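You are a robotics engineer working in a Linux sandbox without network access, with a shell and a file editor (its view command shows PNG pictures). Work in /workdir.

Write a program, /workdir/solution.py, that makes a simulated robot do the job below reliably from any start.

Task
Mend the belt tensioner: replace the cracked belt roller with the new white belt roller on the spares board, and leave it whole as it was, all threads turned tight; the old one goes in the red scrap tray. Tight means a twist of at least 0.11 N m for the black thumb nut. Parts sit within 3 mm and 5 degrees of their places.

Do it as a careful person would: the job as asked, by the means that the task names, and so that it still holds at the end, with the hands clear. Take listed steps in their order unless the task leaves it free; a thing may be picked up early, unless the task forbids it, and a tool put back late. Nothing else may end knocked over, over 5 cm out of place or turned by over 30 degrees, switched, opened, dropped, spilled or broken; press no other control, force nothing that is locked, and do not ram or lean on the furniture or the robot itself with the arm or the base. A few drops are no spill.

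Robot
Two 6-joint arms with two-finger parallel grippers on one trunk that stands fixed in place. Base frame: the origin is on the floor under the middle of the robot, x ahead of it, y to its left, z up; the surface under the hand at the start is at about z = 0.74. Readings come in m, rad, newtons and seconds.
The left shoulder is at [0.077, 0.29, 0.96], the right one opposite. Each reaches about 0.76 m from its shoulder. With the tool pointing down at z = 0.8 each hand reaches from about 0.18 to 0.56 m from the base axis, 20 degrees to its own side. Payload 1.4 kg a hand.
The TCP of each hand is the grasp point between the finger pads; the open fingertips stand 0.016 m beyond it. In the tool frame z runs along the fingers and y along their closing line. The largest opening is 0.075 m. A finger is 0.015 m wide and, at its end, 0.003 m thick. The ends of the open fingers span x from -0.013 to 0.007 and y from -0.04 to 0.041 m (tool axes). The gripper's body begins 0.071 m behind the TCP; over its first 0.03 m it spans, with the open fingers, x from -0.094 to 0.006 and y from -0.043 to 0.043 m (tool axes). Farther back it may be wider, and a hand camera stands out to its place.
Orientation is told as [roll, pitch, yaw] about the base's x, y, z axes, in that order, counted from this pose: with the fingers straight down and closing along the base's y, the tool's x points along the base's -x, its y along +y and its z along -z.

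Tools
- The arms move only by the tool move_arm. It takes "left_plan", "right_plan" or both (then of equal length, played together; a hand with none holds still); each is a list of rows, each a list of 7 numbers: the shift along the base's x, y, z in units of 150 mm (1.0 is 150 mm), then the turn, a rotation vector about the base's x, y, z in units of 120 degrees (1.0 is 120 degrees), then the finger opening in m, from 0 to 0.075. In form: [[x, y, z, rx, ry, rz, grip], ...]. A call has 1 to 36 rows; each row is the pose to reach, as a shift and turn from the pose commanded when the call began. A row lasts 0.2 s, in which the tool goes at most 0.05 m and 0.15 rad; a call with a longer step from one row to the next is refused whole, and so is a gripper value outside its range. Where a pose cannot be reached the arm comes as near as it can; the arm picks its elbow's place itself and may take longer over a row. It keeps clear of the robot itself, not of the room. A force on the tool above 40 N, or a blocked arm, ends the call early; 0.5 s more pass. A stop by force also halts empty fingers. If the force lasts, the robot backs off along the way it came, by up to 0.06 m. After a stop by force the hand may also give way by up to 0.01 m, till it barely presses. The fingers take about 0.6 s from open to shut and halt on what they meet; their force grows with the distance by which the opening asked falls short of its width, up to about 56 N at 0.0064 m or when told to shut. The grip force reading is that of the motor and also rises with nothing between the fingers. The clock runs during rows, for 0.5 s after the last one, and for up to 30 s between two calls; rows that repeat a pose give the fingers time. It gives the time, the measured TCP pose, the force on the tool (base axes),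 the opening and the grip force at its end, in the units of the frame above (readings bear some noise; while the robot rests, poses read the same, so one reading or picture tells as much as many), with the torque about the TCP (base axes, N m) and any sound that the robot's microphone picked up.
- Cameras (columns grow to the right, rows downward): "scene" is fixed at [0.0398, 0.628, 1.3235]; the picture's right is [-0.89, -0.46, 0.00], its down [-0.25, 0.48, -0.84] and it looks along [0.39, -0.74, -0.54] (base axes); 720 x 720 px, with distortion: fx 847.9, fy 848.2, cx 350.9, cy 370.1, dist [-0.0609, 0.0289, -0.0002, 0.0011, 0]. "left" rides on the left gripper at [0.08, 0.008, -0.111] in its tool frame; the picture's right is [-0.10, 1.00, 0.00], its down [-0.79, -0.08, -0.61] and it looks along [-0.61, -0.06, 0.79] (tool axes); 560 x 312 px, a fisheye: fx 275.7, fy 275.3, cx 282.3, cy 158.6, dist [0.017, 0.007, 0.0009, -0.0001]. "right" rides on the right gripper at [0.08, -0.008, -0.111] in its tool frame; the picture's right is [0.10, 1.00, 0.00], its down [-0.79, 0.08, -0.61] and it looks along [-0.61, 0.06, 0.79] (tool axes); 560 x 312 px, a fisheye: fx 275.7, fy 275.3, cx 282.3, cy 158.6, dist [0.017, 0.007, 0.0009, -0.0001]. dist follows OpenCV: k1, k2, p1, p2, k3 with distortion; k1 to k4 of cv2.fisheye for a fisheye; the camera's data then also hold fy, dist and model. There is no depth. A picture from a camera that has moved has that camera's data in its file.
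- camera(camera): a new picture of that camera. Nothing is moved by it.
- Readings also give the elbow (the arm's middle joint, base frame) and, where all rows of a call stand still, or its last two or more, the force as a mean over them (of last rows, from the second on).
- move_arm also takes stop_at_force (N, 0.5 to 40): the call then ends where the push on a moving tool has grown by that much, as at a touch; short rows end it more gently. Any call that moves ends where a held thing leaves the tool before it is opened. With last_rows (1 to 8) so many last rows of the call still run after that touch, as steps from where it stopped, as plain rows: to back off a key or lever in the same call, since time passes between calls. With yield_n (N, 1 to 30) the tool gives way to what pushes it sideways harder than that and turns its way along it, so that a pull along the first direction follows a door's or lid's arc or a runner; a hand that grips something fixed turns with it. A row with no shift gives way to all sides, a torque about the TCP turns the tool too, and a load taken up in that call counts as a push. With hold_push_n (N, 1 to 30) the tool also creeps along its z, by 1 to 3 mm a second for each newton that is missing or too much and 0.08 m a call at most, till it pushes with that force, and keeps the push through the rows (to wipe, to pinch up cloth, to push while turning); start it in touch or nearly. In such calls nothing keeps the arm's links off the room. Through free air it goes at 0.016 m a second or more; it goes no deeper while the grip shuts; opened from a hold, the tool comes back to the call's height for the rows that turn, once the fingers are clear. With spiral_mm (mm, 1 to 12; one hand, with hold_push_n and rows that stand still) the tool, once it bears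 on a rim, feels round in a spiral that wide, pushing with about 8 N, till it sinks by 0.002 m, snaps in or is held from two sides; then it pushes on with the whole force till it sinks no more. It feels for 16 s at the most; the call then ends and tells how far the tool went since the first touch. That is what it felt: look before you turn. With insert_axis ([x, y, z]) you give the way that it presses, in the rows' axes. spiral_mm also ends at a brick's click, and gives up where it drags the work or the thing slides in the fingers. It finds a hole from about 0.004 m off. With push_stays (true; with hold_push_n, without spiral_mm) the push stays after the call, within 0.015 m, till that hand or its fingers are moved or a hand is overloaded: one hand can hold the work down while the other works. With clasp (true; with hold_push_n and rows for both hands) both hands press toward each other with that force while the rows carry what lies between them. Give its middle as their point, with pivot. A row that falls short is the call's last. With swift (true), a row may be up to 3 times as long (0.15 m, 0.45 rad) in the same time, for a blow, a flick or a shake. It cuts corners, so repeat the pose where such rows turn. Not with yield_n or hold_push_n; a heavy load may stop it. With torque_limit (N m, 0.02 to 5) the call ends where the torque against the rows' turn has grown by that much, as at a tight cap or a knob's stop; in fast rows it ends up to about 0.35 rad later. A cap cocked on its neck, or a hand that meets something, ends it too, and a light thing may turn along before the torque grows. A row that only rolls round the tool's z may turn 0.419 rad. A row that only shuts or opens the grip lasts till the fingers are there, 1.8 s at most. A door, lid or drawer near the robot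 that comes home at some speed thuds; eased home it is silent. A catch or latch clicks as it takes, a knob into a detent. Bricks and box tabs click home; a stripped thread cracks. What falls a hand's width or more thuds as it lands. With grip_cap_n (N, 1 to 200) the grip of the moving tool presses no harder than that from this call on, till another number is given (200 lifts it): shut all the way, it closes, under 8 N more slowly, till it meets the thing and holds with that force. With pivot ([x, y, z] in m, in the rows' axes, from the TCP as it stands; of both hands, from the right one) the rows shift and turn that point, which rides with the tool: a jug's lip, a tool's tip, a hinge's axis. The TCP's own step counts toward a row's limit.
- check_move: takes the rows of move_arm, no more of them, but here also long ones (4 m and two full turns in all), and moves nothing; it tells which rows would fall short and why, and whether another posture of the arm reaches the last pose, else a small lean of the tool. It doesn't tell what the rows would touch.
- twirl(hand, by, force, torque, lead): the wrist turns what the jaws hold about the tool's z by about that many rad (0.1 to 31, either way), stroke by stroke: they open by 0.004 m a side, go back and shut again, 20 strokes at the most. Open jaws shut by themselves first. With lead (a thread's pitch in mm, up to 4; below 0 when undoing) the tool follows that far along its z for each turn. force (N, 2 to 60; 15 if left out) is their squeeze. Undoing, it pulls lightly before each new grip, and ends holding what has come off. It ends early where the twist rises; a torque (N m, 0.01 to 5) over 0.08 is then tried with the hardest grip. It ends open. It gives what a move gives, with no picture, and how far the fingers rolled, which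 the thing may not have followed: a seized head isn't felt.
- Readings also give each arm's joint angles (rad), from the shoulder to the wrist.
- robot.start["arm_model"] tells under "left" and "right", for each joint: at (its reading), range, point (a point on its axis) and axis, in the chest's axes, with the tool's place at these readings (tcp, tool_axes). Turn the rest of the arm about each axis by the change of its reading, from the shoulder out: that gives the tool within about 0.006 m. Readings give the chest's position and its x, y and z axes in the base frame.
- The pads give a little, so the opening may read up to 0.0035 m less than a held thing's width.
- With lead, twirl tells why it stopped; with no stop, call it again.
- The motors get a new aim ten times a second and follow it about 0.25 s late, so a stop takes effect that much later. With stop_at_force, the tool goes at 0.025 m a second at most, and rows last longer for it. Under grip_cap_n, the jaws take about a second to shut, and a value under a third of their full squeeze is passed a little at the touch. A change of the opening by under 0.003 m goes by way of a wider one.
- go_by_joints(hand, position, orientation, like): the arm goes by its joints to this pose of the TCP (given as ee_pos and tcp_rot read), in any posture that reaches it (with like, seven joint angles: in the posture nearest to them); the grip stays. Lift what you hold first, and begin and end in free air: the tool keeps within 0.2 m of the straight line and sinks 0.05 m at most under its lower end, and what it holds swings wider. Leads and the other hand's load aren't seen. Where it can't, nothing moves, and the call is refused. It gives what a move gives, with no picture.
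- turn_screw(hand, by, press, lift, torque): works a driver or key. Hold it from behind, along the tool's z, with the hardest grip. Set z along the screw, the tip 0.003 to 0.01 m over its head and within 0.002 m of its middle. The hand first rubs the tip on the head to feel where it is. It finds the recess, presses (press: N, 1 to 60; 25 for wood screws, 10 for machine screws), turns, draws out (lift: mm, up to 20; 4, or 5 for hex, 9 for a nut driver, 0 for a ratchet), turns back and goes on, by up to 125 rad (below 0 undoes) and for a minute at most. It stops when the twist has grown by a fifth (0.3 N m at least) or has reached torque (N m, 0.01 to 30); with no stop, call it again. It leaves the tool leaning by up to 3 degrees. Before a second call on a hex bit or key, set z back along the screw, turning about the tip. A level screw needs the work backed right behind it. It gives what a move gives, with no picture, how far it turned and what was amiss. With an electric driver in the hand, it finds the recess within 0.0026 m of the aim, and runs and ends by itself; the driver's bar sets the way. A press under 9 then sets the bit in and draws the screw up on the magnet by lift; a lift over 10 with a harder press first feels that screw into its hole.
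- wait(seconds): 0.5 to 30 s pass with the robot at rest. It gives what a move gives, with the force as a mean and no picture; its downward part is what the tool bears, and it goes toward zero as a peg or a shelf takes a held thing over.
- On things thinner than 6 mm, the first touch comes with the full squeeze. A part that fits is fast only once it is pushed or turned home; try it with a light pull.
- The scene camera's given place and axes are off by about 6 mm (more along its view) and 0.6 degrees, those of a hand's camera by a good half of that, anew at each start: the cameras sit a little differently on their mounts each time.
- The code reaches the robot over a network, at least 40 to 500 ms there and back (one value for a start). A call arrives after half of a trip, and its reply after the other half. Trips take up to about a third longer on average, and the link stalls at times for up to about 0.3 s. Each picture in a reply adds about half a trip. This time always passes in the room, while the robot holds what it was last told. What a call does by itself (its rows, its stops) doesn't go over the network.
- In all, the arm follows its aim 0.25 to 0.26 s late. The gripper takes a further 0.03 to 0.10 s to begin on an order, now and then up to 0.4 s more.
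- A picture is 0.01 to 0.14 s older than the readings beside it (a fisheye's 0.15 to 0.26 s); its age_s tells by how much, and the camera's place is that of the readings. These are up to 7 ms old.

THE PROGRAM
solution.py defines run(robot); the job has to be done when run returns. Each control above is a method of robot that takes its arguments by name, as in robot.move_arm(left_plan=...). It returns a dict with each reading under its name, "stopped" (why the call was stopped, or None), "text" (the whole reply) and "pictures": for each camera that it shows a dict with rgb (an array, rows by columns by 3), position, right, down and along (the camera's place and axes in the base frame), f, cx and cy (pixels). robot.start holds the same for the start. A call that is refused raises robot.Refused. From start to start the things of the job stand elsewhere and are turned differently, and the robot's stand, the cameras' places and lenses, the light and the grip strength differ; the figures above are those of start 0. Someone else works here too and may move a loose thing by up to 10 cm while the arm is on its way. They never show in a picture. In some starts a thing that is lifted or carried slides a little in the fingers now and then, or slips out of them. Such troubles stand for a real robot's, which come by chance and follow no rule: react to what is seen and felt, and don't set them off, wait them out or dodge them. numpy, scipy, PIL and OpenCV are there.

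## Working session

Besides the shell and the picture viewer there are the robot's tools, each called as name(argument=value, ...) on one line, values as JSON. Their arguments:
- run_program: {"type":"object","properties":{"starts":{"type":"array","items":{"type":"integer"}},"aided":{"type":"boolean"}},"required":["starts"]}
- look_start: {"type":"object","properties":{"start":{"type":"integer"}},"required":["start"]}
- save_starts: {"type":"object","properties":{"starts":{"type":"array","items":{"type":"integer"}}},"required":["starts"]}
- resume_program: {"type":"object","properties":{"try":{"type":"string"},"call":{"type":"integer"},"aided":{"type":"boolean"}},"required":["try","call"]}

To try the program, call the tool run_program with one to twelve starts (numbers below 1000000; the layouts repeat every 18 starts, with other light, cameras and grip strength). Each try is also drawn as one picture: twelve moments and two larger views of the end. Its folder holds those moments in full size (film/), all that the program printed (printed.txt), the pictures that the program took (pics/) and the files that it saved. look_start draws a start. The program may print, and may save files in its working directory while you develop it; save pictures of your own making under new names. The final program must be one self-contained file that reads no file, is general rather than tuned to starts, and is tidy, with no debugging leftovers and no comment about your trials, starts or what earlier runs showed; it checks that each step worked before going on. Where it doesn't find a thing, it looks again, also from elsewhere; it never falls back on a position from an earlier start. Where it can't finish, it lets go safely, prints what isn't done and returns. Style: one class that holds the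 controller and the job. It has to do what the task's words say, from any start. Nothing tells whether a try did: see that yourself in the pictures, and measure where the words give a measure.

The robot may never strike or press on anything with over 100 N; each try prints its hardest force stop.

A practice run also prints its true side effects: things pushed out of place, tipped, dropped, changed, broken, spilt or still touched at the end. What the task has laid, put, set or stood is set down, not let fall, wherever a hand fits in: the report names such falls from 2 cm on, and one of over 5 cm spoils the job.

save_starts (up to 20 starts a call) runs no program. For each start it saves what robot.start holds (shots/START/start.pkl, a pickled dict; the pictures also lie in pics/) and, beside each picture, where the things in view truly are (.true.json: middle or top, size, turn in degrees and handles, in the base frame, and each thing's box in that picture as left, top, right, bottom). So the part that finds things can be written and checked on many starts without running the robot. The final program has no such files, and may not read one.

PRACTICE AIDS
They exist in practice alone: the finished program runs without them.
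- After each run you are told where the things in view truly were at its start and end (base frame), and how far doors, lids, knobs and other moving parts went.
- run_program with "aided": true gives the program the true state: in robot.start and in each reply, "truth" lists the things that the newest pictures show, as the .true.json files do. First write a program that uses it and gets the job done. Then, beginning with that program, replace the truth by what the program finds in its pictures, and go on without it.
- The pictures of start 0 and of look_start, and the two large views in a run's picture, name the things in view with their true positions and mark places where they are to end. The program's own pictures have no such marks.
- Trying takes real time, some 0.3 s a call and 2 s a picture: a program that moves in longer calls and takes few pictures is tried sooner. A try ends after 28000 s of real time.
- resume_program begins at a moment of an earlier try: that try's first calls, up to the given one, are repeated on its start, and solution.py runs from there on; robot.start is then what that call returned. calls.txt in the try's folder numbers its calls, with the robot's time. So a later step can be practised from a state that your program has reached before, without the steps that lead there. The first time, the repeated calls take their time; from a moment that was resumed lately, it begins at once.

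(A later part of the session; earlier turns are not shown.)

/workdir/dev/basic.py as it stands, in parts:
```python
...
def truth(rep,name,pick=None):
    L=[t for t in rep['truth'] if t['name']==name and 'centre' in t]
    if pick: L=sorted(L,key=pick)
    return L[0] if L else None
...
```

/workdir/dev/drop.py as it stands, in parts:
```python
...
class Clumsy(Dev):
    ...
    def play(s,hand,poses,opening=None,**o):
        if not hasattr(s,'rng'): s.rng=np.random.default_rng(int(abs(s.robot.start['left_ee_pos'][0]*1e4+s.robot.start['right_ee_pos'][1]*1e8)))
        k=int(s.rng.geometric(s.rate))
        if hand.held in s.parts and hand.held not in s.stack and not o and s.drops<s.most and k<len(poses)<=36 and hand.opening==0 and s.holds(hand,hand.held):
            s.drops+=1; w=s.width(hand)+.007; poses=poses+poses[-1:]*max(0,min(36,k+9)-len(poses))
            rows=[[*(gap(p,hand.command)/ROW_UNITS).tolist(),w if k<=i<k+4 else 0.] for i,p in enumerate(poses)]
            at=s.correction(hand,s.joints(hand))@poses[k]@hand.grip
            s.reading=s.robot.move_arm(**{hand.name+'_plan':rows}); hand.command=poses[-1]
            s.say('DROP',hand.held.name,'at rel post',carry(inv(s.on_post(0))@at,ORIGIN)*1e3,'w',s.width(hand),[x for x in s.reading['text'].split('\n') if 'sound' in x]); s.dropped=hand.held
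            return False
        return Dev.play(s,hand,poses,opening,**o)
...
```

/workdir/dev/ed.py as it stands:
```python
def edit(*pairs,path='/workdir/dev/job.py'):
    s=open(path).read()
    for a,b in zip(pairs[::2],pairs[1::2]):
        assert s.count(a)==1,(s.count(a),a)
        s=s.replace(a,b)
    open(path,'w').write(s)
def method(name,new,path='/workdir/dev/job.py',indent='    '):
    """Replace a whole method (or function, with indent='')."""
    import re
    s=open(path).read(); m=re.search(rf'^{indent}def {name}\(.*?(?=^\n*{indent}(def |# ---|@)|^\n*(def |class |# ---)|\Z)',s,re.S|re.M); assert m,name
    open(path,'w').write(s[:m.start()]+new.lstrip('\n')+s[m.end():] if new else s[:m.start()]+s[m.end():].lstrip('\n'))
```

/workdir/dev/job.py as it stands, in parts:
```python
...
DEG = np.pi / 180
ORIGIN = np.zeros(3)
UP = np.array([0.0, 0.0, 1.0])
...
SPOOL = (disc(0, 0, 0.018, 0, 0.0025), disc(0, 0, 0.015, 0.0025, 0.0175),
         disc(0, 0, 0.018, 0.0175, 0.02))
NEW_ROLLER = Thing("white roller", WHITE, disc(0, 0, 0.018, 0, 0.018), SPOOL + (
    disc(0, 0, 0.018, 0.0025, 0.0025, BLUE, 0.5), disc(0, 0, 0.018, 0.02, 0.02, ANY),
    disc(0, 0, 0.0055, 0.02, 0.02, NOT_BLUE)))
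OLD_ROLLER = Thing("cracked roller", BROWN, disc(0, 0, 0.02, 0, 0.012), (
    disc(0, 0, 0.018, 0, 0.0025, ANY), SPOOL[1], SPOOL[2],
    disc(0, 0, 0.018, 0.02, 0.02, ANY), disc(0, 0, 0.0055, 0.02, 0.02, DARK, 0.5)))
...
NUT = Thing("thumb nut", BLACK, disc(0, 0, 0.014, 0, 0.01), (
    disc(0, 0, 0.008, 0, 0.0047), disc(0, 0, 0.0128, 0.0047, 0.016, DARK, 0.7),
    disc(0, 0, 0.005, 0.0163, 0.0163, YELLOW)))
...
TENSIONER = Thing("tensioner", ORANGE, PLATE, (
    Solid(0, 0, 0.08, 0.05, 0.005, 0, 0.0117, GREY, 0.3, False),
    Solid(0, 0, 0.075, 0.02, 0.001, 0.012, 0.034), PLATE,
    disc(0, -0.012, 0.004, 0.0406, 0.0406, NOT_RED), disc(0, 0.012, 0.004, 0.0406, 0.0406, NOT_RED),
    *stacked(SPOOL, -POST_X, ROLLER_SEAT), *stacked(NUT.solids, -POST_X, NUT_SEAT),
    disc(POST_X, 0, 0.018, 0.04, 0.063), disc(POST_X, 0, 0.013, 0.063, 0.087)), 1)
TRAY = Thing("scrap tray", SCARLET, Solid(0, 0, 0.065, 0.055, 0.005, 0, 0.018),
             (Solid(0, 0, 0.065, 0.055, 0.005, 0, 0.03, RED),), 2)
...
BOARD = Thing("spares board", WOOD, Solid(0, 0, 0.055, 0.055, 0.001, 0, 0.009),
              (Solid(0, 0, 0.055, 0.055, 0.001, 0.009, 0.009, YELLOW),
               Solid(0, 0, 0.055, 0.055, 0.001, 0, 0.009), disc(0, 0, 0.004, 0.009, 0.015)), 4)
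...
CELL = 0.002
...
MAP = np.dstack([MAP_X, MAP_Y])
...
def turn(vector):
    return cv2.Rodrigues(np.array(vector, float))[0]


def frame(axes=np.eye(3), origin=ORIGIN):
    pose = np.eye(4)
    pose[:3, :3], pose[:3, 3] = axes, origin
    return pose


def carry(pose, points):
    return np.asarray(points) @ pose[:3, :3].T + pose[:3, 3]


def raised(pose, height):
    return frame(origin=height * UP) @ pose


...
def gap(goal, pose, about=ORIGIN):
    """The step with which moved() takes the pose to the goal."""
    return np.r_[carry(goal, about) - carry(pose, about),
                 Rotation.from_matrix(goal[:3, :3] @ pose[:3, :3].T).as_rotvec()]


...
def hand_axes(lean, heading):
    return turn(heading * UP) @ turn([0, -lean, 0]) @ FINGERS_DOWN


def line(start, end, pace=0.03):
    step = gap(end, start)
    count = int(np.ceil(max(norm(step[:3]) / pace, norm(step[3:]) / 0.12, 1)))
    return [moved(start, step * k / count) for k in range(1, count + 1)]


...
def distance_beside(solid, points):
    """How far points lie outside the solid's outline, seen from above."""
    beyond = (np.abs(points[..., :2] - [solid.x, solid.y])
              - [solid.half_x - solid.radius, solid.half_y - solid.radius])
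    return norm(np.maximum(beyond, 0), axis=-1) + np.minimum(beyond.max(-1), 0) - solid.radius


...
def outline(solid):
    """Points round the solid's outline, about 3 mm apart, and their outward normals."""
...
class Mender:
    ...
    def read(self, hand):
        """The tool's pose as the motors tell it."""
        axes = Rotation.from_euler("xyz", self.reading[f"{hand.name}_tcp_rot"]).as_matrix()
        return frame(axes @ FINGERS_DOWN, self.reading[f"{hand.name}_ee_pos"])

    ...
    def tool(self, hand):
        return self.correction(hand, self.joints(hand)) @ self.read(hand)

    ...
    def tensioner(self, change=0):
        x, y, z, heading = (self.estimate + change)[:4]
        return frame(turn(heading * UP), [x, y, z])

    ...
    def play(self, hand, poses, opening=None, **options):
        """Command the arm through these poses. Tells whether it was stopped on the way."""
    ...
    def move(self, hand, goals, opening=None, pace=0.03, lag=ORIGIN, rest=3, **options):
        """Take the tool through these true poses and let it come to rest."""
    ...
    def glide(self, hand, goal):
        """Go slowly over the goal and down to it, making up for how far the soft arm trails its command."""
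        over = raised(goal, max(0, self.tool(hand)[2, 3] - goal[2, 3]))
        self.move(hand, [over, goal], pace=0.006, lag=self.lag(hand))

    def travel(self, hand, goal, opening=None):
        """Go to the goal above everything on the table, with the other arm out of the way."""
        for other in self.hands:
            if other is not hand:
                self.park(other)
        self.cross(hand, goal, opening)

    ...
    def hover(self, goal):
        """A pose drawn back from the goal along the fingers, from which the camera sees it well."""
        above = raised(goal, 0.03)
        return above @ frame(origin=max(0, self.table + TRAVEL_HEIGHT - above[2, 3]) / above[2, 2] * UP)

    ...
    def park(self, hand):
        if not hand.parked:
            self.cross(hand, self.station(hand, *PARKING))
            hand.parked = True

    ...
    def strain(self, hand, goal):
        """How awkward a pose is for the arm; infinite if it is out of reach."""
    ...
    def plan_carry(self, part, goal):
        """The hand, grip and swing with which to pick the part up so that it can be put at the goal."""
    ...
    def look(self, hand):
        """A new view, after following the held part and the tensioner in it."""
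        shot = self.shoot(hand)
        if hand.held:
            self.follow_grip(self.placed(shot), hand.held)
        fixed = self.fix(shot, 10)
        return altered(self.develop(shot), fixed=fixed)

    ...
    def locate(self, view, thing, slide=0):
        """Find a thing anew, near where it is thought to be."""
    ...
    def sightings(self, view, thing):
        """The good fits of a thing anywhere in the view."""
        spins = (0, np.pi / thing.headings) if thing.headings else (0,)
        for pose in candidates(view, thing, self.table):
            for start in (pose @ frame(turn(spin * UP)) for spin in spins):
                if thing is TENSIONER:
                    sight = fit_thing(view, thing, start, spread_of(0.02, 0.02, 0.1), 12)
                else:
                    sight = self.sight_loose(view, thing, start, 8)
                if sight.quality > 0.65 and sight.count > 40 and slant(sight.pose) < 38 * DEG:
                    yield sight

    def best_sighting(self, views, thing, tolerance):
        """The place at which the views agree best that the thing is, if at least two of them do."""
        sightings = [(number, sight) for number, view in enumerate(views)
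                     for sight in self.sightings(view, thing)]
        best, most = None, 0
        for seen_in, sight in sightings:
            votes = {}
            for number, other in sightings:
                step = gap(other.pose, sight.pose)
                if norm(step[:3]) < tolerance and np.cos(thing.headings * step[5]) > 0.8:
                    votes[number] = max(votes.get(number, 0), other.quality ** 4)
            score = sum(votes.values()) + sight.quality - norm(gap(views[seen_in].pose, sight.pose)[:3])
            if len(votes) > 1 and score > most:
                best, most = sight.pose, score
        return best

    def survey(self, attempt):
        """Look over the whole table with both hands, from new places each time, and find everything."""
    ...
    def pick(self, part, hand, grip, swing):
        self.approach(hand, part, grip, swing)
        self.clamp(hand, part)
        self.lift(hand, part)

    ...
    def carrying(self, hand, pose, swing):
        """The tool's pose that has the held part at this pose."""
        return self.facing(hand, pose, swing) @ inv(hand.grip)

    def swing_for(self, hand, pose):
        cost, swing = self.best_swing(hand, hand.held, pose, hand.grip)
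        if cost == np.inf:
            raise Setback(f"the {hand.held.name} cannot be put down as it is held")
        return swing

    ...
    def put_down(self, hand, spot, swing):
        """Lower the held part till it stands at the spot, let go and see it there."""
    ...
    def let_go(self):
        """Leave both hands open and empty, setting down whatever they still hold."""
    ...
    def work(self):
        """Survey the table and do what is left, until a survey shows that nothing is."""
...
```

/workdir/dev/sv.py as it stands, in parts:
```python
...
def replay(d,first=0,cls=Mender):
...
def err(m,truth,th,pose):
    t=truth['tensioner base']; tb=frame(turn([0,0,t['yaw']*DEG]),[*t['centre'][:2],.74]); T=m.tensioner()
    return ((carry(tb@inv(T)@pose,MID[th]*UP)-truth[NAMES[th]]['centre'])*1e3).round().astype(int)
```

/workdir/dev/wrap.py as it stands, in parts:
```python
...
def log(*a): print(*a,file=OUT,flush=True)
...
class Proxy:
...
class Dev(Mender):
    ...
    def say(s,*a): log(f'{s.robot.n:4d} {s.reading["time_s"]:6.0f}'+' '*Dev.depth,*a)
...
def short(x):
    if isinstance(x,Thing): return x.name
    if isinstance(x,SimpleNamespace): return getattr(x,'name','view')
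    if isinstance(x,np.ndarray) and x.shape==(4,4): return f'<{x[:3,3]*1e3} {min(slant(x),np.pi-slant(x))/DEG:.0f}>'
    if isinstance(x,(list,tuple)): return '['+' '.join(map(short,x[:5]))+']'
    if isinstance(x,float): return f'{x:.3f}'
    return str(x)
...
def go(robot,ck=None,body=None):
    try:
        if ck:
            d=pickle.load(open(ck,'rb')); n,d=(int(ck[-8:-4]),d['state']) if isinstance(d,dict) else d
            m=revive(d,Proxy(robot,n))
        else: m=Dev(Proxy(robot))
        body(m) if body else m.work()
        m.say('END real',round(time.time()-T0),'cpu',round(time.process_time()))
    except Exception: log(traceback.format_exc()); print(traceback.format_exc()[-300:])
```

View /workdir/dev/z.png

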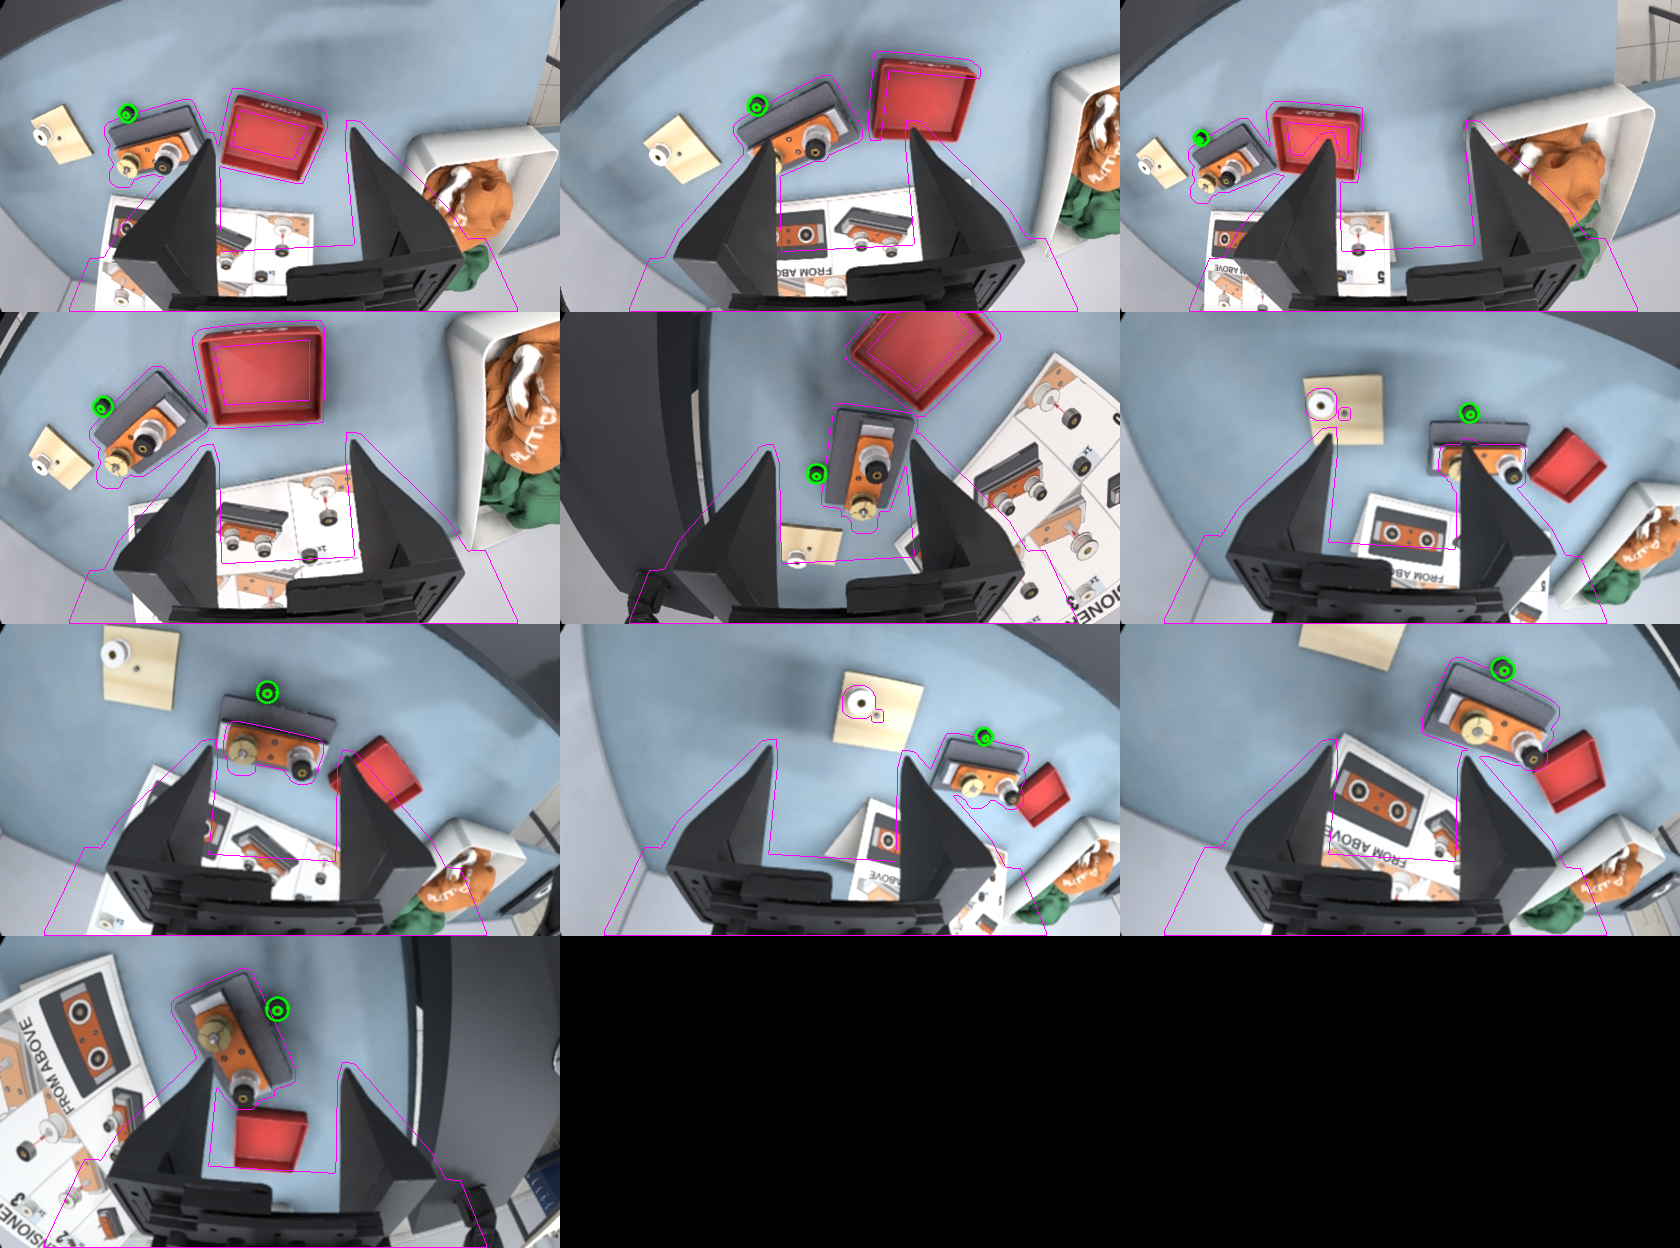

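```bash
cd /workdir/dev; python3 - <<'E'
import sys; sys.path.insert(0,'/workdir/dev')
from ed import *
edit('sight.count > 40 and slant','sight.count > 24 and slant',
'''                    votes[number] = max(votes.get(number, 0), other.quality ** 4)
''','''                    vote = other.quality ** 4 * min(1, other.count / 48)
                    votes[number] = max(votes.get(number, 0), vote)
''')
E
cat > t12.py <<'E'
"""replay every later survey; report only disagreements with the truth"""
from sv import *
C=sorted(sum([glob.glob(f'/workdir/runs/{r}_start*/ck_*_survey.pkl') for r in sys.argv[2:]],[]))[int(sys.argv[1])::2]; ok=0
for c in C:
    d,n=os.path.dirname(c),int(c[-15:-11])
    try: m,truth=replay(d,n); m.survey(0)
    except (Setback,StopIteration) as e: print(d[-14:],n,'SKIP',repr(e)); continue
    bad=[]
    for th in (TRAY,BOARD,NEW_ROLLER,OLD_ROLLER,NUT):
        if NAMES[th] in truth:
            if th not in m.places: bad.append(f"{th.name} MISSED tilt {truth[NAMES[th]]['tilt']}")
            elif np.abs(err(m,truth,th,m.places[th])).max()>11: bad.append(f"{th.name} OFF {err(m,truth,th,m.places[th])} tilt {truth[NAMES[th]]['tilt']}")
        elif th not in m.stack: bad.append(f'{th.name} not on post'+(' PHANTOM' if th in m.places else ''))
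    if bad: print(d[-14:],n,*bad,flush=True)
    else: ok+=1
print('ok',ok,'of',len(C))
E
export OMP_NUM_THREADS=1; (python3 t12.py 0 022 > /tmp/a0 2>&1 & python3 t12.py 1 022 > /tmp/a1 2>&1; wait); cat /tmp/a0 /tmp/a1
```

```text
/022_start2006 202 white roller MISSED tilt 90
/022_start2006 250 white roller OFF [177 217  -6] tilt 90
/022_start2010 309 thumb nut MISSED tilt 180
ok 24 of 27
/022_start2006 226 white roller MISSED tilt 90
/022_start2006 279 white roller MISSED tilt 90
ok 24 of 26
```

```bash
cd /workdir/dev; cat > shuffle.py <<'E'
"""Development only: the robot rearranges the table, then a fresh controller does the job."""
from wrap import *
def apart(a,pa,b,pb): return min(distance_beside(a,carry(inv(pa)@pb,np.vstack([outline(b)[0],ORIGIN]))).min(),1)
def drag(m,rng):
    F=TENSIONER.solids[0]; T=m.tensioner(); plans=[]
    for _ in range(400):
        yaw=rng.choice([rng.uniform(-140,-112),rng.uniform(-50,-38)],p=[.75,.25])*DEG; G=frame(turn(yaw*UP),T[:3,3]+[*rng.uniform(-.05,.05,2),0])
        if not(.255<G[0,3]<.545) or abs(gap(G,T)[5])>65*DEG: continue
        if min(apart(F,p,th.patch,q) for p in line(T,G,.01) for th,q in m.places.items())<.008: continue
        for h in m.hands:
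            for a in (0,np.pi):
                g=frame(hand_axes(5*DEG,a),[0,0,.036]); c=sum(m.strain(h,p@g) for p in (T,G,raised(T,.08),raised(G,.08)))
                if c<14: plans.append((c,h,g,G))
        if plans: break
    if not plans: m.say('NO DRAG'); return
    _,h,g,G=min(plans,key=lambda p:p[0]); m.say('DRAG to',short(G),np.degrees(np.arctan2(G[1,0],G[0,0])))
    m.travel(h,raised(T@g,.09),.066)
    for z in (.06,.03,0): m.look(h); m.glide(h,raised(m.tensioner()@g,z))
    m.play(h,[h.command],0.,grip_cap_n=50); m.move(h,[raised(G@g,.006)],pace=.004); m.play(h,[h.command],.066)
    h.command=m.read(h); m.move(h,[raised(m.tool(h),.08)],pace=.01)
def replace(m,rng,kind):
    F=TENSIONER.solids[0]; R=SPOOL[0]; B=m.places[BOARD]; U=rng.uniform
    for _ in range(3000):
        z=0
        if kind=='edge': p=carry(B@frame(turn(rng.integers(4)*np.pi/2*UP)),[.055+U(.002,.01),U(-.045,.045),0]); z=.009
        elif kind=='peg': p=carry(B@frame(turn(U(0,6.3)*UP)),[U(.009,.018),0,0]); z=.015
        else: p=np.array([U(.27,.55),U(-.42,.2),0])
        S=frame(origin=[*p[:2],m.table+z]); dt,dr,db=apart(F,m.tensioner(),R,S),apart(TRAY.patch,m.places[TRAY],R,S),apart(BOARD.patch,B,R,S)
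        if min(dt,dr)<.008 or (not z and db<.004) or not m.bare[tuple(((p[:2]-MAP[0,0])/CELL).astype(int))] and kind=='far': continue
        if kind=='close' and min(dt,dr)>.02 or kind=='far' and p[1]>-.33 and p[0]<.52: continue
        plan=m.plan_carry(NEW_ROLLER,S)
        if plan: break
    else: m.say('NO PLACE'); return
    m.say('PLACE',kind,short(S)); m.pick(NEW_ROLLER,*plan); h=plan[0]; sw=m.swing_for(h,S); m.travel(h,m.hover(m.carrying(h,S,sw))); v=m.look(h)
    try:
        if z: m.locate(v,BOARD,20); S=frame(origin=(m.places[BOARD][:3,3]-B[:3,3])*[1,1,0])@S
        m.put_down(h,S,sw)
    except Setback: pass
def go_shuffled(robot):
    try:
        P=Proxy(robot); m=Dev(P); seed=int(abs(robot.start['left_ee_pos'][0]*1e4+robot.start['right_ee_pos'][1]*1e8)); rng=np.random.default_rng(seed)
        try:
            m.survey(0); drag(m,rng); m.survey(0); replace(m,rng,rng.choice(['edge','edge','peg','close','close','far']))
        except Setback as e: m.say('SHUFFLE STOPPED',e)
        m.let_go()
        for h in m.hands: m.park(h)
        P.start={**robot.start,**m.reading}; n=Dev(P)
        for a,b in zip(n.hands,m.hands): a.command=b.command
        n.say('FRESH'); n.work(); n.say('END real',round(time.time()-T0),'cpu',round(time.process_time()))
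    except Exception: log(traceback.format_exc()); print(traceback.format_exc()[-300:])
E
cp job.py job_v22.py; cat > ../solution.py <<'E'
import sys; sys.path.insert(0,'/workdir/dev')
from shuffle import *
job.ATTEMPTS=6
def run(robot): go_shuffled(robot)
E
python3 -c "print([ (s,s%18) for s in range(3006,3018)])"
```

```text
[(3006, 0), (3007, 1), (3008, 2), (3009, 3), (3010, 4), (3011, 5), (3012, 6), (3013, 7), (3014, 8), (3015, 9), (3016, 10), (3017, 11)]
```

run_program(starts=[3006,3007,3008,3010,3013,3014,3015,3016,3017,3019,3022,3023], aided=true)

```text
start 3006: the program ran to its end; ended at 988 s after 417 calls; force stops 0; side effects: none; picture: runs/023_start3006/film.png
truly, at the start (base frame, m): tensioner base middle [0.386, -0.038, 0.776], turned -85.0 degrees; white belt roller middle [0.382, 0.0, 0.793], turned -85.0 degrees; white belt roller middle [0.495, -0.037, 0.75], turned -144.0 degrees; black thumb nut middle [0.382, 0.0, 0.812], turned -85.0 degrees; black thumb nut middle [0.389, -0.075, 0.812], turned -85.0 degrees; cracked belt roller middle [0.389, -0.075, 0.793], turned -85.0 degrees; red scrap tray top [0.434, 0.172, 0.744], turned 75.0 degrees; red scrap tray middle [0.434, 0.172, 0.755], turned -105.0 degrees; spares board middle [0.424, -0.258, 0.747], turned -105.0 degrees; belt tensioner leaflet middle [0.705, -0.038, 0.873], turned -88.0 degrees
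truly, at the end (base frame, m): tensioner base middle [0.379, -0.05, 0.776], turned -126.0 degrees; white belt roller middle [0.401, -0.019, 0.793], turned -126.0 degrees; white belt roller middle [0.356, -0.08, 0.793], turned -20.0 degrees; black thumb nut middle [0.401, -0.019, 0.812], turned -126.0 degrees; black thumb nut middle [0.356, -0.08, 0.812], turned -108.0 degrees; cracked belt roller middle [0.432, 0.174, 0.754], turned -31.0 degrees; red scrap tray top [0.434, 0.172, 0.744], turned 75.0 degrees; spares board middle [0.424, -0.258, 0.747], turned -105.0 degrees; red scrap tray middle [0.434, 0.172, 0.755], turned -105.0 degrees; orange t-shirt middle [0.603, 0.493, 0.788], its own corners (two of the hem, then the upper outer ends) [[0.697, 0.501, 0.748], [0.592, 0.474, 0.746], [0.683, 0.622, 0.756], [0.672, 0.433, 0.745]], the middle of its top edge [0.492, 0.525, 0.748], 12% lying open

start 3007: the program ran to its end; ended at 980 s after 410 calls; force stops 0; side effects: none; picture: runs/023_start3007/film.png
truly, at the start (base frame, m): tensioner base middle [0.343, -0.093, 0.776], turned -80.0 degrees; white belt roller middle [0.336, -0.055, 0.793], turned -80.0 degrees; white belt roller middle [0.327, -0.386, 0.75], turned 12.0 degrees; black thumb nut middle [0.336, -0.055, 0.812], turned -80.0 degrees; black thumb nut middle [0.35, -0.13, 0.812], turned -80.0 degrees; cracked belt roller middle [0.35, -0.13, 0.793], turned -80.0 degrees; red scrap tray top [0.311, 0.115, 0.744], turned 101.0 degrees; red scrap tray middle [0.311, 0.115, 0.755], turned -79.0 degrees; spares board middle [0.335, -0.262, 0.747], turned -90.0 degrees; belt tensioner leaflet middle [0.622, -0.059, 0.873], turned -84.0 degrees
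truly, at the end (base frame, m): tensioner base middle [0.364, -0.102, 0.776], turned -42.0 degrees; white belt roller middle [0.336, -0.077, 0.793], turned -42.0 degrees; white belt roller middle [0.392, -0.128, 0.793], turned 38.0 degrees; black thumb nut middle [0.336, -0.077, 0.812], turned -42.0 degrees; black thumb nut middle [0.392, -0.127, 0.812], turned -36.0 degrees; cracked belt roller middle [0.309, 0.113, 0.754], turned 29.0 degrees; red scrap tray top [0.311, 0.115, 0.744], turned 101.0 degrees; spares board middle [0.335, -0.262, 0.747], turned -90.0 degrees; orange t-shirt middle [0.553, 0.442, 0.788], its own corners (two of the hem, then the upper outer ends) [[0.647, 0.451, 0.748], [0.543, 0.423, 0.746], [0.634, 0.571, 0.756], [0.622, 0.383, 0.745]], the middle of its top edge [0.443, 0.475, 0.748], 12% lying open; red scrap tray middle [0.311, 0.115, 0.755], turned -79.0 degrees

start 3008: the program ran to its end; ended at 1017 s after 417 calls; force stops 0; side effects: none; picture: runs/023_start3008/film.png
truly, at the start (base frame, m): tensioner base middle [0.484, 0.002, 0.776], turned -91.0 degrees; white belt roller middle [0.484, 0.04, 0.793], turned -91.0 degrees; white belt roller middle [0.351, -0.197, 0.759], turned -97.0 degrees; black thumb nut middle [0.484, 0.04, 0.812], turned -91.0 degrees; black thumb nut middle [0.483, -0.036, 0.812], turned -91.0 degrees; cracked belt roller middle [0.483, -0.036, 0.793], turned -91.0 degrees; red scrap tray top [0.356, 0.189, 0.744], turned 65.0 degrees; red scrap tray middle [0.356, 0.189, 0.755], turned -115.0 degrees; spares board middle [0.404, -0.166, 0.747], turned -88.0 degrees; belt tensioner leaflet middle [0.681, -0.061, 0.873], turned -96.0 degrees
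truly, at the end (base frame, m): tensioner base middle [0.484, 0.002, 0.776], turned -91.0 degrees; white belt roller middle [0.484, 0.039, 0.793], turned -91.0 degrees; white belt roller middle [0.483, -0.037, 0.793], turned -101.0 degrees; black thumb nut middle [0.484, 0.04, 0.812], turned -91.0 degrees; black thumb nut middle [0.483, -0.036, 0.812], turned -62.0 degrees; cracked belt roller middle [0.355, 0.189, 0.754], turned -163.0 degrees; red scrap tray top [0.356, 0.189, 0.744], turned 64.0 degrees; red scrap tray middle [0.356, 0.189, 0.755], turned -116.0 degrees; spares board middle [0.404, -0.166, 0.747], turned -88.0 degrees; orange t-shirt middle [0.603, 0.542, 0.788], its own corners (two of the hem, then the upper outer ends) [[0.697, 0.551, 0.748], [0.593, 0.523, 0.746], [0.684, 0.671, 0.756], [0.672, 0.483, 0.745]], the middle of its top edge [0.493, 0.575, 0.748], 12% lying open

start 3010: the program ran to its end; ended at 1083 s after 412 calls; force stops 0; side effects: none; picture: runs/023_start3010/film.png
truly, at the start (base frame, m): tensioner base middle [0.519, 0.056, 0.776], turned -104.0 degrees; white belt roller middle [0.529, 0.093, 0.793], turned -104.0 degrees; white belt roller middle [0.44, -0.206, 0.75], turned 158.0 degrees; black thumb nut middle [0.529, 0.093, 0.812], turned -104.0 degrees; black thumb nut middle [0.51, 0.019, 0.812], turned -104.0 degrees; cracked belt roller middle [0.51, 0.019, 0.793], turned -104.0 degrees; red scrap tray top [0.454, 0.263, 0.744], turned 66.0 degrees; spares board middle [0.458, -0.111, 0.747], turned -88.0 degrees; red scrap tray middle [0.454, 0.263, 0.755], turned -114.0 degrees
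truly, at the end (base frame, m): tensioner base middle [0.52, 0.056, 0.776], turned -104.0 degrees; white belt roller middle [0.529, 0.092, 0.793], turned -104.0 degrees; white belt roller middle [0.51, 0.019, 0.793], turned 30.0 degrees; black thumb nut middle [0.529, 0.093, 0.812], turned -104.0 degrees; black thumb nut middle [0.511, 0.019, 0.812], turned -9.0 degrees; cracked belt roller middle [0.454, 0.263, 0.754], turned 17.0 degrees; red scrap tray top [0.454, 0.263, 0.744], turned 66.0 degrees; red scrap tray middle [0.454, 0.263, 0.755], turned -114.0 degrees; spares board middle [0.458, -0.111, 0.747], turned -88.0 degrees

start 3013: the program ran to its end; ended at 1024 s after 417 calls; force stops 0; side effects: none; picture: runs/023_start3013/film.png
truly, at the start (base frame, m): tensioner base middle [0.387, -0.039, 0.776], turned -86.0 degrees; white belt roller middle [0.384, -0.001, 0.793], turned -86.0 degrees; white belt roller middle [0.323, -0.279, 0.759], turned -33.0 degrees; black thumb nut middle [0.384, -0.001, 0.812], turned -86.0 degrees; black thumb nut middle [0.389, -0.077, 0.812], turned -86.0 degrees; cracked belt roller middle [0.389, -0.077, 0.793], turned -86.0 degrees; red scrap tray top [0.403, 0.144, 0.744], turned 66.0 degrees; spares board middle [0.342, -0.25, 0.747], turned -85.0 degrees; red scrap tray middle [0.403, 0.144, 0.755], turned -114.0 degrees; belt tensioner leaflet middle [0.637, -0.025, 0.873], turned -103.0 degrees
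truly, at the end (base frame, m): tensioner base middle [0.376, -0.049, 0.776], turned -53.0 degrees; white belt roller middle [0.354, -0.019, 0.793], turned -54.0 degrees; white belt roller middle [0.399, -0.08, 0.793], turned -104.0 degrees; black thumb nut middle [0.353, -0.019, 0.812], turned -53.0 degrees; black thumb nut middle [0.399, -0.08, 0.812], turned -25.0 degrees; cracked belt roller middle [0.407, 0.145, 0.754], turned -10.0 degrees; red scrap tray top [0.403, 0.144, 0.744], turned 66.0 degrees; spares board middle [0.342, -0.25, 0.747], turned -85.0 degrees; red scrap tray middle [0.403, 0.144, 0.755], turned -114.0 degrees; orange t-shirt middle [0.553, 0.492, 0.788], its own corners (two of the hem, then the upper outer ends) [[0.647, 0.501, 0.748], [0.543, 0.473, 0.746], [0.634, 0.621, 0.756], [0.622, 0.433, 0.745]], the middle of its top edge [0.443, 0.525, 0.748], 12% lying open

start 3014: the program ran to its end; ended at 1124 s after 479 calls; force stops 0; side effects: none; picture: runs/023_start3014/film.png
truly, at the start (base frame, m): tensioner base middle [0.27, 0.06, 0.776], turned -82.0 degrees; white belt roller middle [0.265, 0.097, 0.793], turned -82.0 degrees; white belt roller middle [0.343, -0.147, 0.759], turned 167.0 degrees; black thumb nut middle [0.265, 0.097, 0.812], turned -82.0 degrees; black thumb nut middle [0.275, 0.022, 0.812], turned -82.0 degrees; cracked belt roller middle [0.275, 0.022, 0.793], turned -82.0 degrees; red scrap tray top [0.402, 0.257, 0.744], turned 119.0 degrees; red scrap tray middle [0.402, 0.257, 0.755], turned -61.0 degrees; spares board middle [0.394, -0.154, 0.747], turned -108.0 degrees; belt tensioner leaflet middle [0.614, 0.06, 0.873], turned -94.0 degrees
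truly, at the end (base frame, m): tensioner base middle [0.3, 0.047, 0.776], turned -134.0 degrees; white belt roller middle [0.326, 0.074, 0.793], turned -134.0 degrees; white belt roller middle [0.273, 0.02, 0.793], turned -85.0 degrees; black thumb nut middle [0.326, 0.074, 0.812], turned -134.0 degrees; black thumb nut middle [0.273, 0.02, 0.812], turned -107.0 degrees; cracked belt roller middle [0.406, 0.258, 0.754], turned -25.0 degrees; red scrap tray top [0.402, 0.257, 0.744], turned 119.0 degrees; red scrap tray middle [0.402, 0.257, 0.755], turned -61.0 degrees; spares board middle [0.394, -0.154, 0.747], turned -108.0 degrees; orange t-shirt middle [0.553, 0.593, 0.788], its own corners (two of the hem, then the upper outer ends) [[0.647, 0.601, 0.748], [0.542, 0.573, 0.746], [0.633, 0.722, 0.756], [0.622, 0.533, 0.745]], the middle of its top edge [0.442, 0.625, 0.748], 12% lying open
Setback: the white roller is not where it was.

start 3015: the program ran to its end; ended at 1056 s after 416 calls; force stops 0; side effects: none; picture: runs/023_start3015/film.png
truly, at the start (base frame, m): tensioner base middle [0.479, -0.006, 0.776], turned -81.0 degrees; white belt roller middle [0.473, 0.032, 0.793], turned -81.0 degrees; white belt roller middle [0.348, -0.251, 0.75], turned 39.0 degrees; black thumb nut middle [0.473, 0.032, 0.812], turned -81.0 degrees; black thumb nut middle [0.485, -0.043, 0.812], turned -81.0 degrees; cracked belt roller middle [0.485, -0.043, 0.793], turned -81.0 degrees; red scrap tray top [0.422, 0.213, 0.744], turned 122.0 degrees; spares board middle [0.465, -0.165, 0.747], turned -90.0 degrees; red scrap tray middle [0.422, 0.213, 0.755], turned -58.0 degrees; orange t-shirt middle [0.653, 0.543, 0.788],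 its own corners (two of the hem, then the upper outer ends) [[0.747, 0.551, 0.748], [0.642, 0.524, 0.746], [0.733, 0.672, 0.756], [0.722, 0.483, 0.745]], the middle of its top edge [0.542, 0.575, 0.748], 12% lying open
truly, at the end (base frame, m): tensioner base middle [0.471, -0.011, 0.776], turned -43.0 degrees; white belt roller middle [0.443, 0.014, 0.793], turned -43.0 degrees; white belt roller middle [0.499, -0.037, 0.793], turned 133.0 degrees; black thumb nut middle [0.443, 0.015, 0.812], turned -43.0 degrees; black thumb nut middle [0.499, -0.037, 0.812], turned -16.0 degrees; cracked belt roller middle [0.424, 0.214, 0.754], turned -9.0 degrees; red scrap tray top [0.423, 0.213, 0.744], turned 122.0 degrees; red scrap tray middle [0.423, 0.213, 0.755], turned -58.0 degrees; spares board middle [0.465, -0.165, 0.747], turned -90.0 degrees

start 3016: the program ran to its end; ended at 1085 s after 411 calls; force stops 0; side effects: none; picture: runs/023_start3016/film.png
truly, at the start (base frame, m): tensioner base middle [0.47, -0.041, 0.776], turned -98.0 degrees; white belt roller middle [0.475, -0.004, 0.793], turned -98.0 degrees; white belt roller middle [0.413, -0.168, 0.759], turned 57.0 degrees; black thumb nut middle [0.475, -0.004, 0.812], turned -98.0 degrees; black thumb nut middle [0.465, -0.079, 0.812], turned -98.0 degrees; cracked belt roller middle [0.465, -0.079, 0.793], turned -98.0 degrees; red scrap tray top [0.423, 0.16, 0.744], turned 106.0 degrees; spares board middle [0.453, -0.217, 0.747], turned -93.0 degrees; red scrap tray middle [0.423, 0.16, 0.755], turned -74.0 degrees; belt tensioner leaflet middle [0.725, -0.072, 0.873], turned -103.0 degrees
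truly, at the end (base frame, m): tensioner base middle [0.471, -0.042, 0.776], turned -97.0 degrees; white belt roller middle [0.476, -0.004, 0.793], turned -97.0 degrees; white belt roller middle [0.466, -0.08, 0.793], turned 126.0 degrees; black thumb nut middle [0.476, -0.004, 0.812], turned -97.0 degrees; black thumb nut middle [0.466, -0.079, 0.812], turned -74.0 degrees; cracked belt roller middle [0.426, 0.161, 0.754], turned -20.0 degrees; red scrap tray top [0.423, 0.159, 0.744], turned 107.0 degrees; spares board middle [0.453, -0.217, 0.747], turned -93.0 degrees; red scrap tray middle [0.423, 0.159, 0.755], turned -73.0 degrees

start 3017: the program ran to its end; ended at 1110 s after 418 calls; force stops 0; side effects: none; picture: runs/023_start3017/film.png
truly, at the start (base frame, m): tensioner base middle [0.337, 0.055, 0.776], turned -105.0 degrees; white belt roller middle [0.347, 0.092, 0.793], turned -105.0 degrees; white belt roller middle [0.455, 0.102, 0.75], turned 58.0 degrees; black thumb nut middle [0.347, 0.092, 0.812], turned -105.0 degrees; black thumb nut middle [0.328, 0.018, 0.812], turned -105.0 degrees; cracked belt roller middle [0.328, 0.018, 0.793], turned -105.0 degrees; red scrap tray top [0.385, 0.244, 0.744], turned 115.0 degrees; red scrap tray middle [0.385, 0.244, 0.755], turned -65.0 degrees; spares board middle [0.415, -0.164, 0.747], turned -88.0 degrees; belt tensioner leaflet middle [0.702, -0.005, 0.873], turned -89.0 degrees
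truly, at the end (base frame, m): tensioner base middle [0.331, 0.085, 0.776], turned -40.0 degrees; white belt roller middle [0.302, 0.109, 0.793], turned -40.0 degrees; white belt roller middle [0.361, 0.06, 0.793], turned 108.0 degrees; black thumb nut middle [0.302, 0.109, 0.812], turned -40.0 degrees; black thumb nut middle [0.36, 0.06, 0.812], turned -15.0 degrees; cracked belt roller middle [0.386, 0.244, 0.754], turned 7.0 degrees; red scrap tray top [0.385, 0.244, 0.744], turned 115.0 degrees; red scrap tray middle [0.385, 0.244, 0.755], turned -65.0 degrees; spares board middle [0.415, -0.164, 0.747], turned -88.0 degrees; orange t-shirt middle [0.603, 0.593, 0.788], its own corners (two of the hem, then the upper outer ends) [[0.697, 0.601, 0.748], [0.592, 0.574, 0.746], [0.683, 0.722, 0.756], [0.672, 0.533, 0.745]], the middle of its top edge [0.492, 0.625, 0.748], 12% lying open

start 3019: the program ran to its end; ended at 952 s after 417 calls; force stops 0; side effects: none; picture: runs/023_start3019/film.png
truly, at the start (base frame, m): tensioner base middle [0.328, -0.009, 0.776], turned -82.0 degrees; white belt roller middle [0.322, 0.028, 0.793], turned -82.0 degrees; white belt roller middle [0.46, -0.055, 0.75], turned 59.0 degrees; black thumb nut middle [0.322, 0.028, 0.812], turned -82.0 degrees; black thumb nut middle [0.333, -0.047, 0.812], turned -82.0 degrees; cracked belt roller middle [0.333, -0.047, 0.793], turned -82.0 degrees; red scrap tray top [0.448, 0.171, 0.744], turned -83.0 degrees; spares board middle [0.366, -0.199, 0.747], turned -100.0 degrees; red scrap tray middle [0.448, 0.171, 0.755], turned 97.0 degrees
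truly, at the end (base frame, m): tensioner base middle [0.363, 0.009, 0.776], turned -109.0 degrees; white belt roller middle [0.376, 0.044, 0.793], turned -109.0 degrees; white belt roller middle [0.351, -0.027, 0.793], turned 88.0 degrees; black thumb nut middle [0.376, 0.045, 0.812], turned -109.0 degrees; black thumb nut middle [0.351, -0.027, 0.812], turned -92.0 degrees; cracked belt roller middle [0.448, 0.172, 0.754], turned -56.0 degrees; red scrap tray top [0.448, 0.171, 0.744], turned -83.0 degrees; spares board middle [0.366, -0.199, 0.747], turned -100.0 degrees; red scrap tray middle [0.448, 0.171, 0.755], turned 97.0 degrees; orange t-shirt middle [0.603, 0.543, 0.788], its own corners (two of the hem, then the upper outer ends) [[0.697, 0.551, 0.748], [0.592, 0.524, 0.746], [0.683, 0.672, 0.756], [0.672, 0.483, 0.745]], the middle of its top edge [0.492, 0.575, 0.748], 12% lying open

start 3022: the program ran to its end; ended at 1230 s after 446 calls; force stops 0; side effects: none; picture: runs/023_start3022/film.png
truly, at the start (base frame, m): tensioner base middle [0.389, 0.056, 0.776], turned -94.0 degrees; white belt roller middle [0.392, 0.094, 0.793], turned -94.0 degrees; white belt roller middle [0.483, 0.014, 0.75], turned 166.0 degrees; black thumb nut middle [0.392, 0.094, 0.812], turned -94.0 degrees; black thumb nut middle [0.387, 0.018, 0.812], turned -94.0 degrees; cracked belt roller middle [0.387, 0.018, 0.793], turned -94.0 degrees; red scrap tray top [0.455, 0.254, 0.744], turned 68.0 degrees; red scrap tray middle [0.455, 0.254, 0.755], turned -112.0 degrees; spares board middle [0.504, -0.162, 0.747], turned -60.0 degrees
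truly, at the end (base frame, m): tensioner base middle [0.379, 0.053, 0.776], turned -118.0 degrees; white belt roller middle [0.397, 0.086, 0.793], turned -118.0 degrees; white belt roller middle [0.361, 0.02, 0.793], turned -152.0 degrees; black thumb nut middle [0.397, 0.087, 0.812], turned -118.0 degrees; black thumb nut middle [0.361, 0.02, 0.812], turned -104.0 degrees; cracked belt roller middle [0.455, 0.255, 0.754], turned -21.0 degrees; red scrap tray top [0.455, 0.254, 0.744], turned 68.0 degrees; red scrap tray middle [0.455, 0.254, 0.755], turned -112.0 degrees; spares board middle [0.504, -0.162, 0.747], turned -60.0 degrees
Setback: the white roller is not where it was.

start 3023: the program ran to its end; ended at 931 s after 408 calls; force stops 0; side effects: none; picture: runs/023_start3023/film.png
truly, at the start (base frame, m): tensioner base middle [0.37, -0.049, 0.776], turned -105.0 degrees; white belt roller middle [0.38, -0.012, 0.793], turned -105.0 degrees; white belt roller middle [0.343, -0.256, 0.759], turned 21.0 degrees; black thumb nut middle [0.38, -0.012, 0.812], turned -105.0 degrees; black thumb nut middle [0.361, -0.086, 0.812], turned -105.0 degrees; cracked belt roller middle [0.361, -0.086, 0.793], turned -105.0 degrees; red scrap tray top [0.301, 0.155, 0.744], turned 68.0 degrees; red scrap tray middle [0.301, 0.155, 0.755], turned -112.0 degrees; spares board middle [0.38, -0.247, 0.747], turned -94.0 degrees; belt tensioner leaflet middle [0.611, -0.126, 0.873], turned -101.0 degrees
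truly, at the end (base frame, m): tensioner base middle [0.352, -0.05, 0.776], turned -117.0 degrees; white belt roller middle [0.37, -0.016, 0.793], turned -117.0 degrees; white belt roller middle [0.335, -0.084, 0.793], turned 99.0 degrees; black thumb nut middle [0.369, -0.016, 0.812], turned -117.0 degrees; black thumb nut middle [0.335, -0.084, 0.812], turned -89.0 degrees; cracked belt roller middle [0.304, 0.157, 0.754], turned -92.0 degrees; red scrap tray top [0.301, 0.155, 0.744], turned 68.0 degrees; spares board middle [0.38, -0.247, 0.747], turned -94.0 degrees; red scrap tray middle [0.301, 0.155, 0.755], turned -112.0 degrees; orange t-shirt middle [0.553, 0.492, 0.788], its own corners (two of the hem, then the upper outer ends) [[0.647, 0.501, 0.748], [0.543, 0.473, 0.746], [0.634, 0.621, 0.756], [0.622, 0.433, 0.745]], the middle of its top edge [0.443, 0.525, 0.748], 12% lying open; belt tensioner leaflet middle [0.611, -0.126, 0.873], turned -101.0 degrees
```

```bash
cd /workdir; cp dev/job.py solution.py; cat > dev/shs.py <<'E'
import glob,sys,re
for d in sorted(glob.glob(f'/workdir/runs/{sys.argv[1]}_start*')):
    L=open(d+'/log.txt').read().split('\n'); f=[i for i,l in enumerate(L) if 'FRESH' in l][0]
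    pre=[re.sub(r' +',' ',l)[8:50] for l in L[:f] if 'PLACE' in l or 'STOPPED' in l]
    loc=[re.sub(r' +',' ',l) for l in L[f:] if 'locate white' in l]
    print(d[-4:],*pre,'|',[ (l.split()[0],re.search(r'q (\S+)',l).group(1),l.split('tilt')[-1].strip()) for l in loc],[l.split()[0] for l in L[f:] if '!!!' in l])
E
python3 dev/shs.py 023
```

```text
3006 PLACE peg <[ 416.2 -271.3 753.1] 0> | [('240', '0.91/57', '11/12'), ('242', '0.84/62', '11/12'), ('244', '0.87/61', '11/12'), ('246', '0.83/65', '11/12')] []
3007 PLACE far <[ 538.9 -245.7 738.9] 0> | [('233', '0.95/68', '0/0'), ('235', '0.78/68', '0/0'), ('237', '0.73/69', '0/0'), ('239', '0.66/70', '0/0')] []
3008 PLACE close <[405.7 14.2 740.3] 0> SHUFFLE STOPPED the white roller has moved | [('211', '0.88/67', '0/0'), ('213', '0.83/68', '0/0'), ('215', '0.91/68', '0/0'), ('217', '0.73/69', '0/0')] []
3010 PLACE edge <[ 401.9 -155.1 750.3] 0> SHUFFLE STOPPED the white roller is not wh | [('221', '1.00/69', '0/0'), ('223', '0.92/71', '0/0'), ('225', '0.83/71', '0/0'), ('227', '0.83/71', '0/0')] []
3013 PLACE edge <[ 359. -303. 746.5] 0> | [('243', '0.96/66', '19/19'), ('245', '1.00/66', '18/19'), ('247', '0.97/68', '18/19'), ('249', '0.95/68', '18/19')] []
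3014 PLACE edge <[ 450.2 -153.8 748.9] 0> | [('243', '0.99/67', '17/17'), ('245', '0.11/66', '14/0'), ('271', '0.91/65', '0/0'), ('273', '0.96/66', '0/0'), ('275', '0.99/66', '0/0'), ('277', '0.97/68', '0/0')] ['245']
3015 PLACE far <[ 479.2 -374.6 739.1] 0> | [('243', '0.98/67', '0/0'), ('245', '0.98/68', '0/0'), ('247', '0.97/69', '0/0'), ('249', '0.81/70', '0/0')] []
3016 PLACE far <[ 299.2 -355.7 740.7] 0> | [('224', '1.00/67', '0/0'), ('226', '0.97/68', '0/0'), ('228', '0.97/68', '0/0'), ('230', '0.85/70', '0/0')] []
3017 PLACE close <[431. 32.7 739.6] 0> | [('241', '0.96/64', '0/0'), ('243', '0.93/66', '0/0'), ('245', '0.87/66', '0/0'), ('247', '0.82/66', '0/0')] []
3019 PLACE close <[ 337.6 -105.5 739.3] 0> | [('243', '1.00/66', '0/0'), ('245', '0.84/67', '0/0'), ('247', '0.78/68', '0/0'), ('249', '0.72/68', '0/0')] []
3022 PLACE far <[ 354.1 -385.3 738.5] 0> | [('241', '0.97/66', '0/0'), ('243', '0.07/66', '0/0'), ('269', '0.98/66', '0/0'), ('271', '0.96/66', '0/0'), ('273', '0.97/67', '0/0'), ('275', '0.91/68', '0/0')] ['243']
3023 PLACE close <[411.8 35.6 739.3] 0> | [('234', '0.98/67', '0/0'), ('236', '0.90/67', '0/0'), ('238', '0.81/68', '0/0'), ('240', '0.79/69', '0/0')] []
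```

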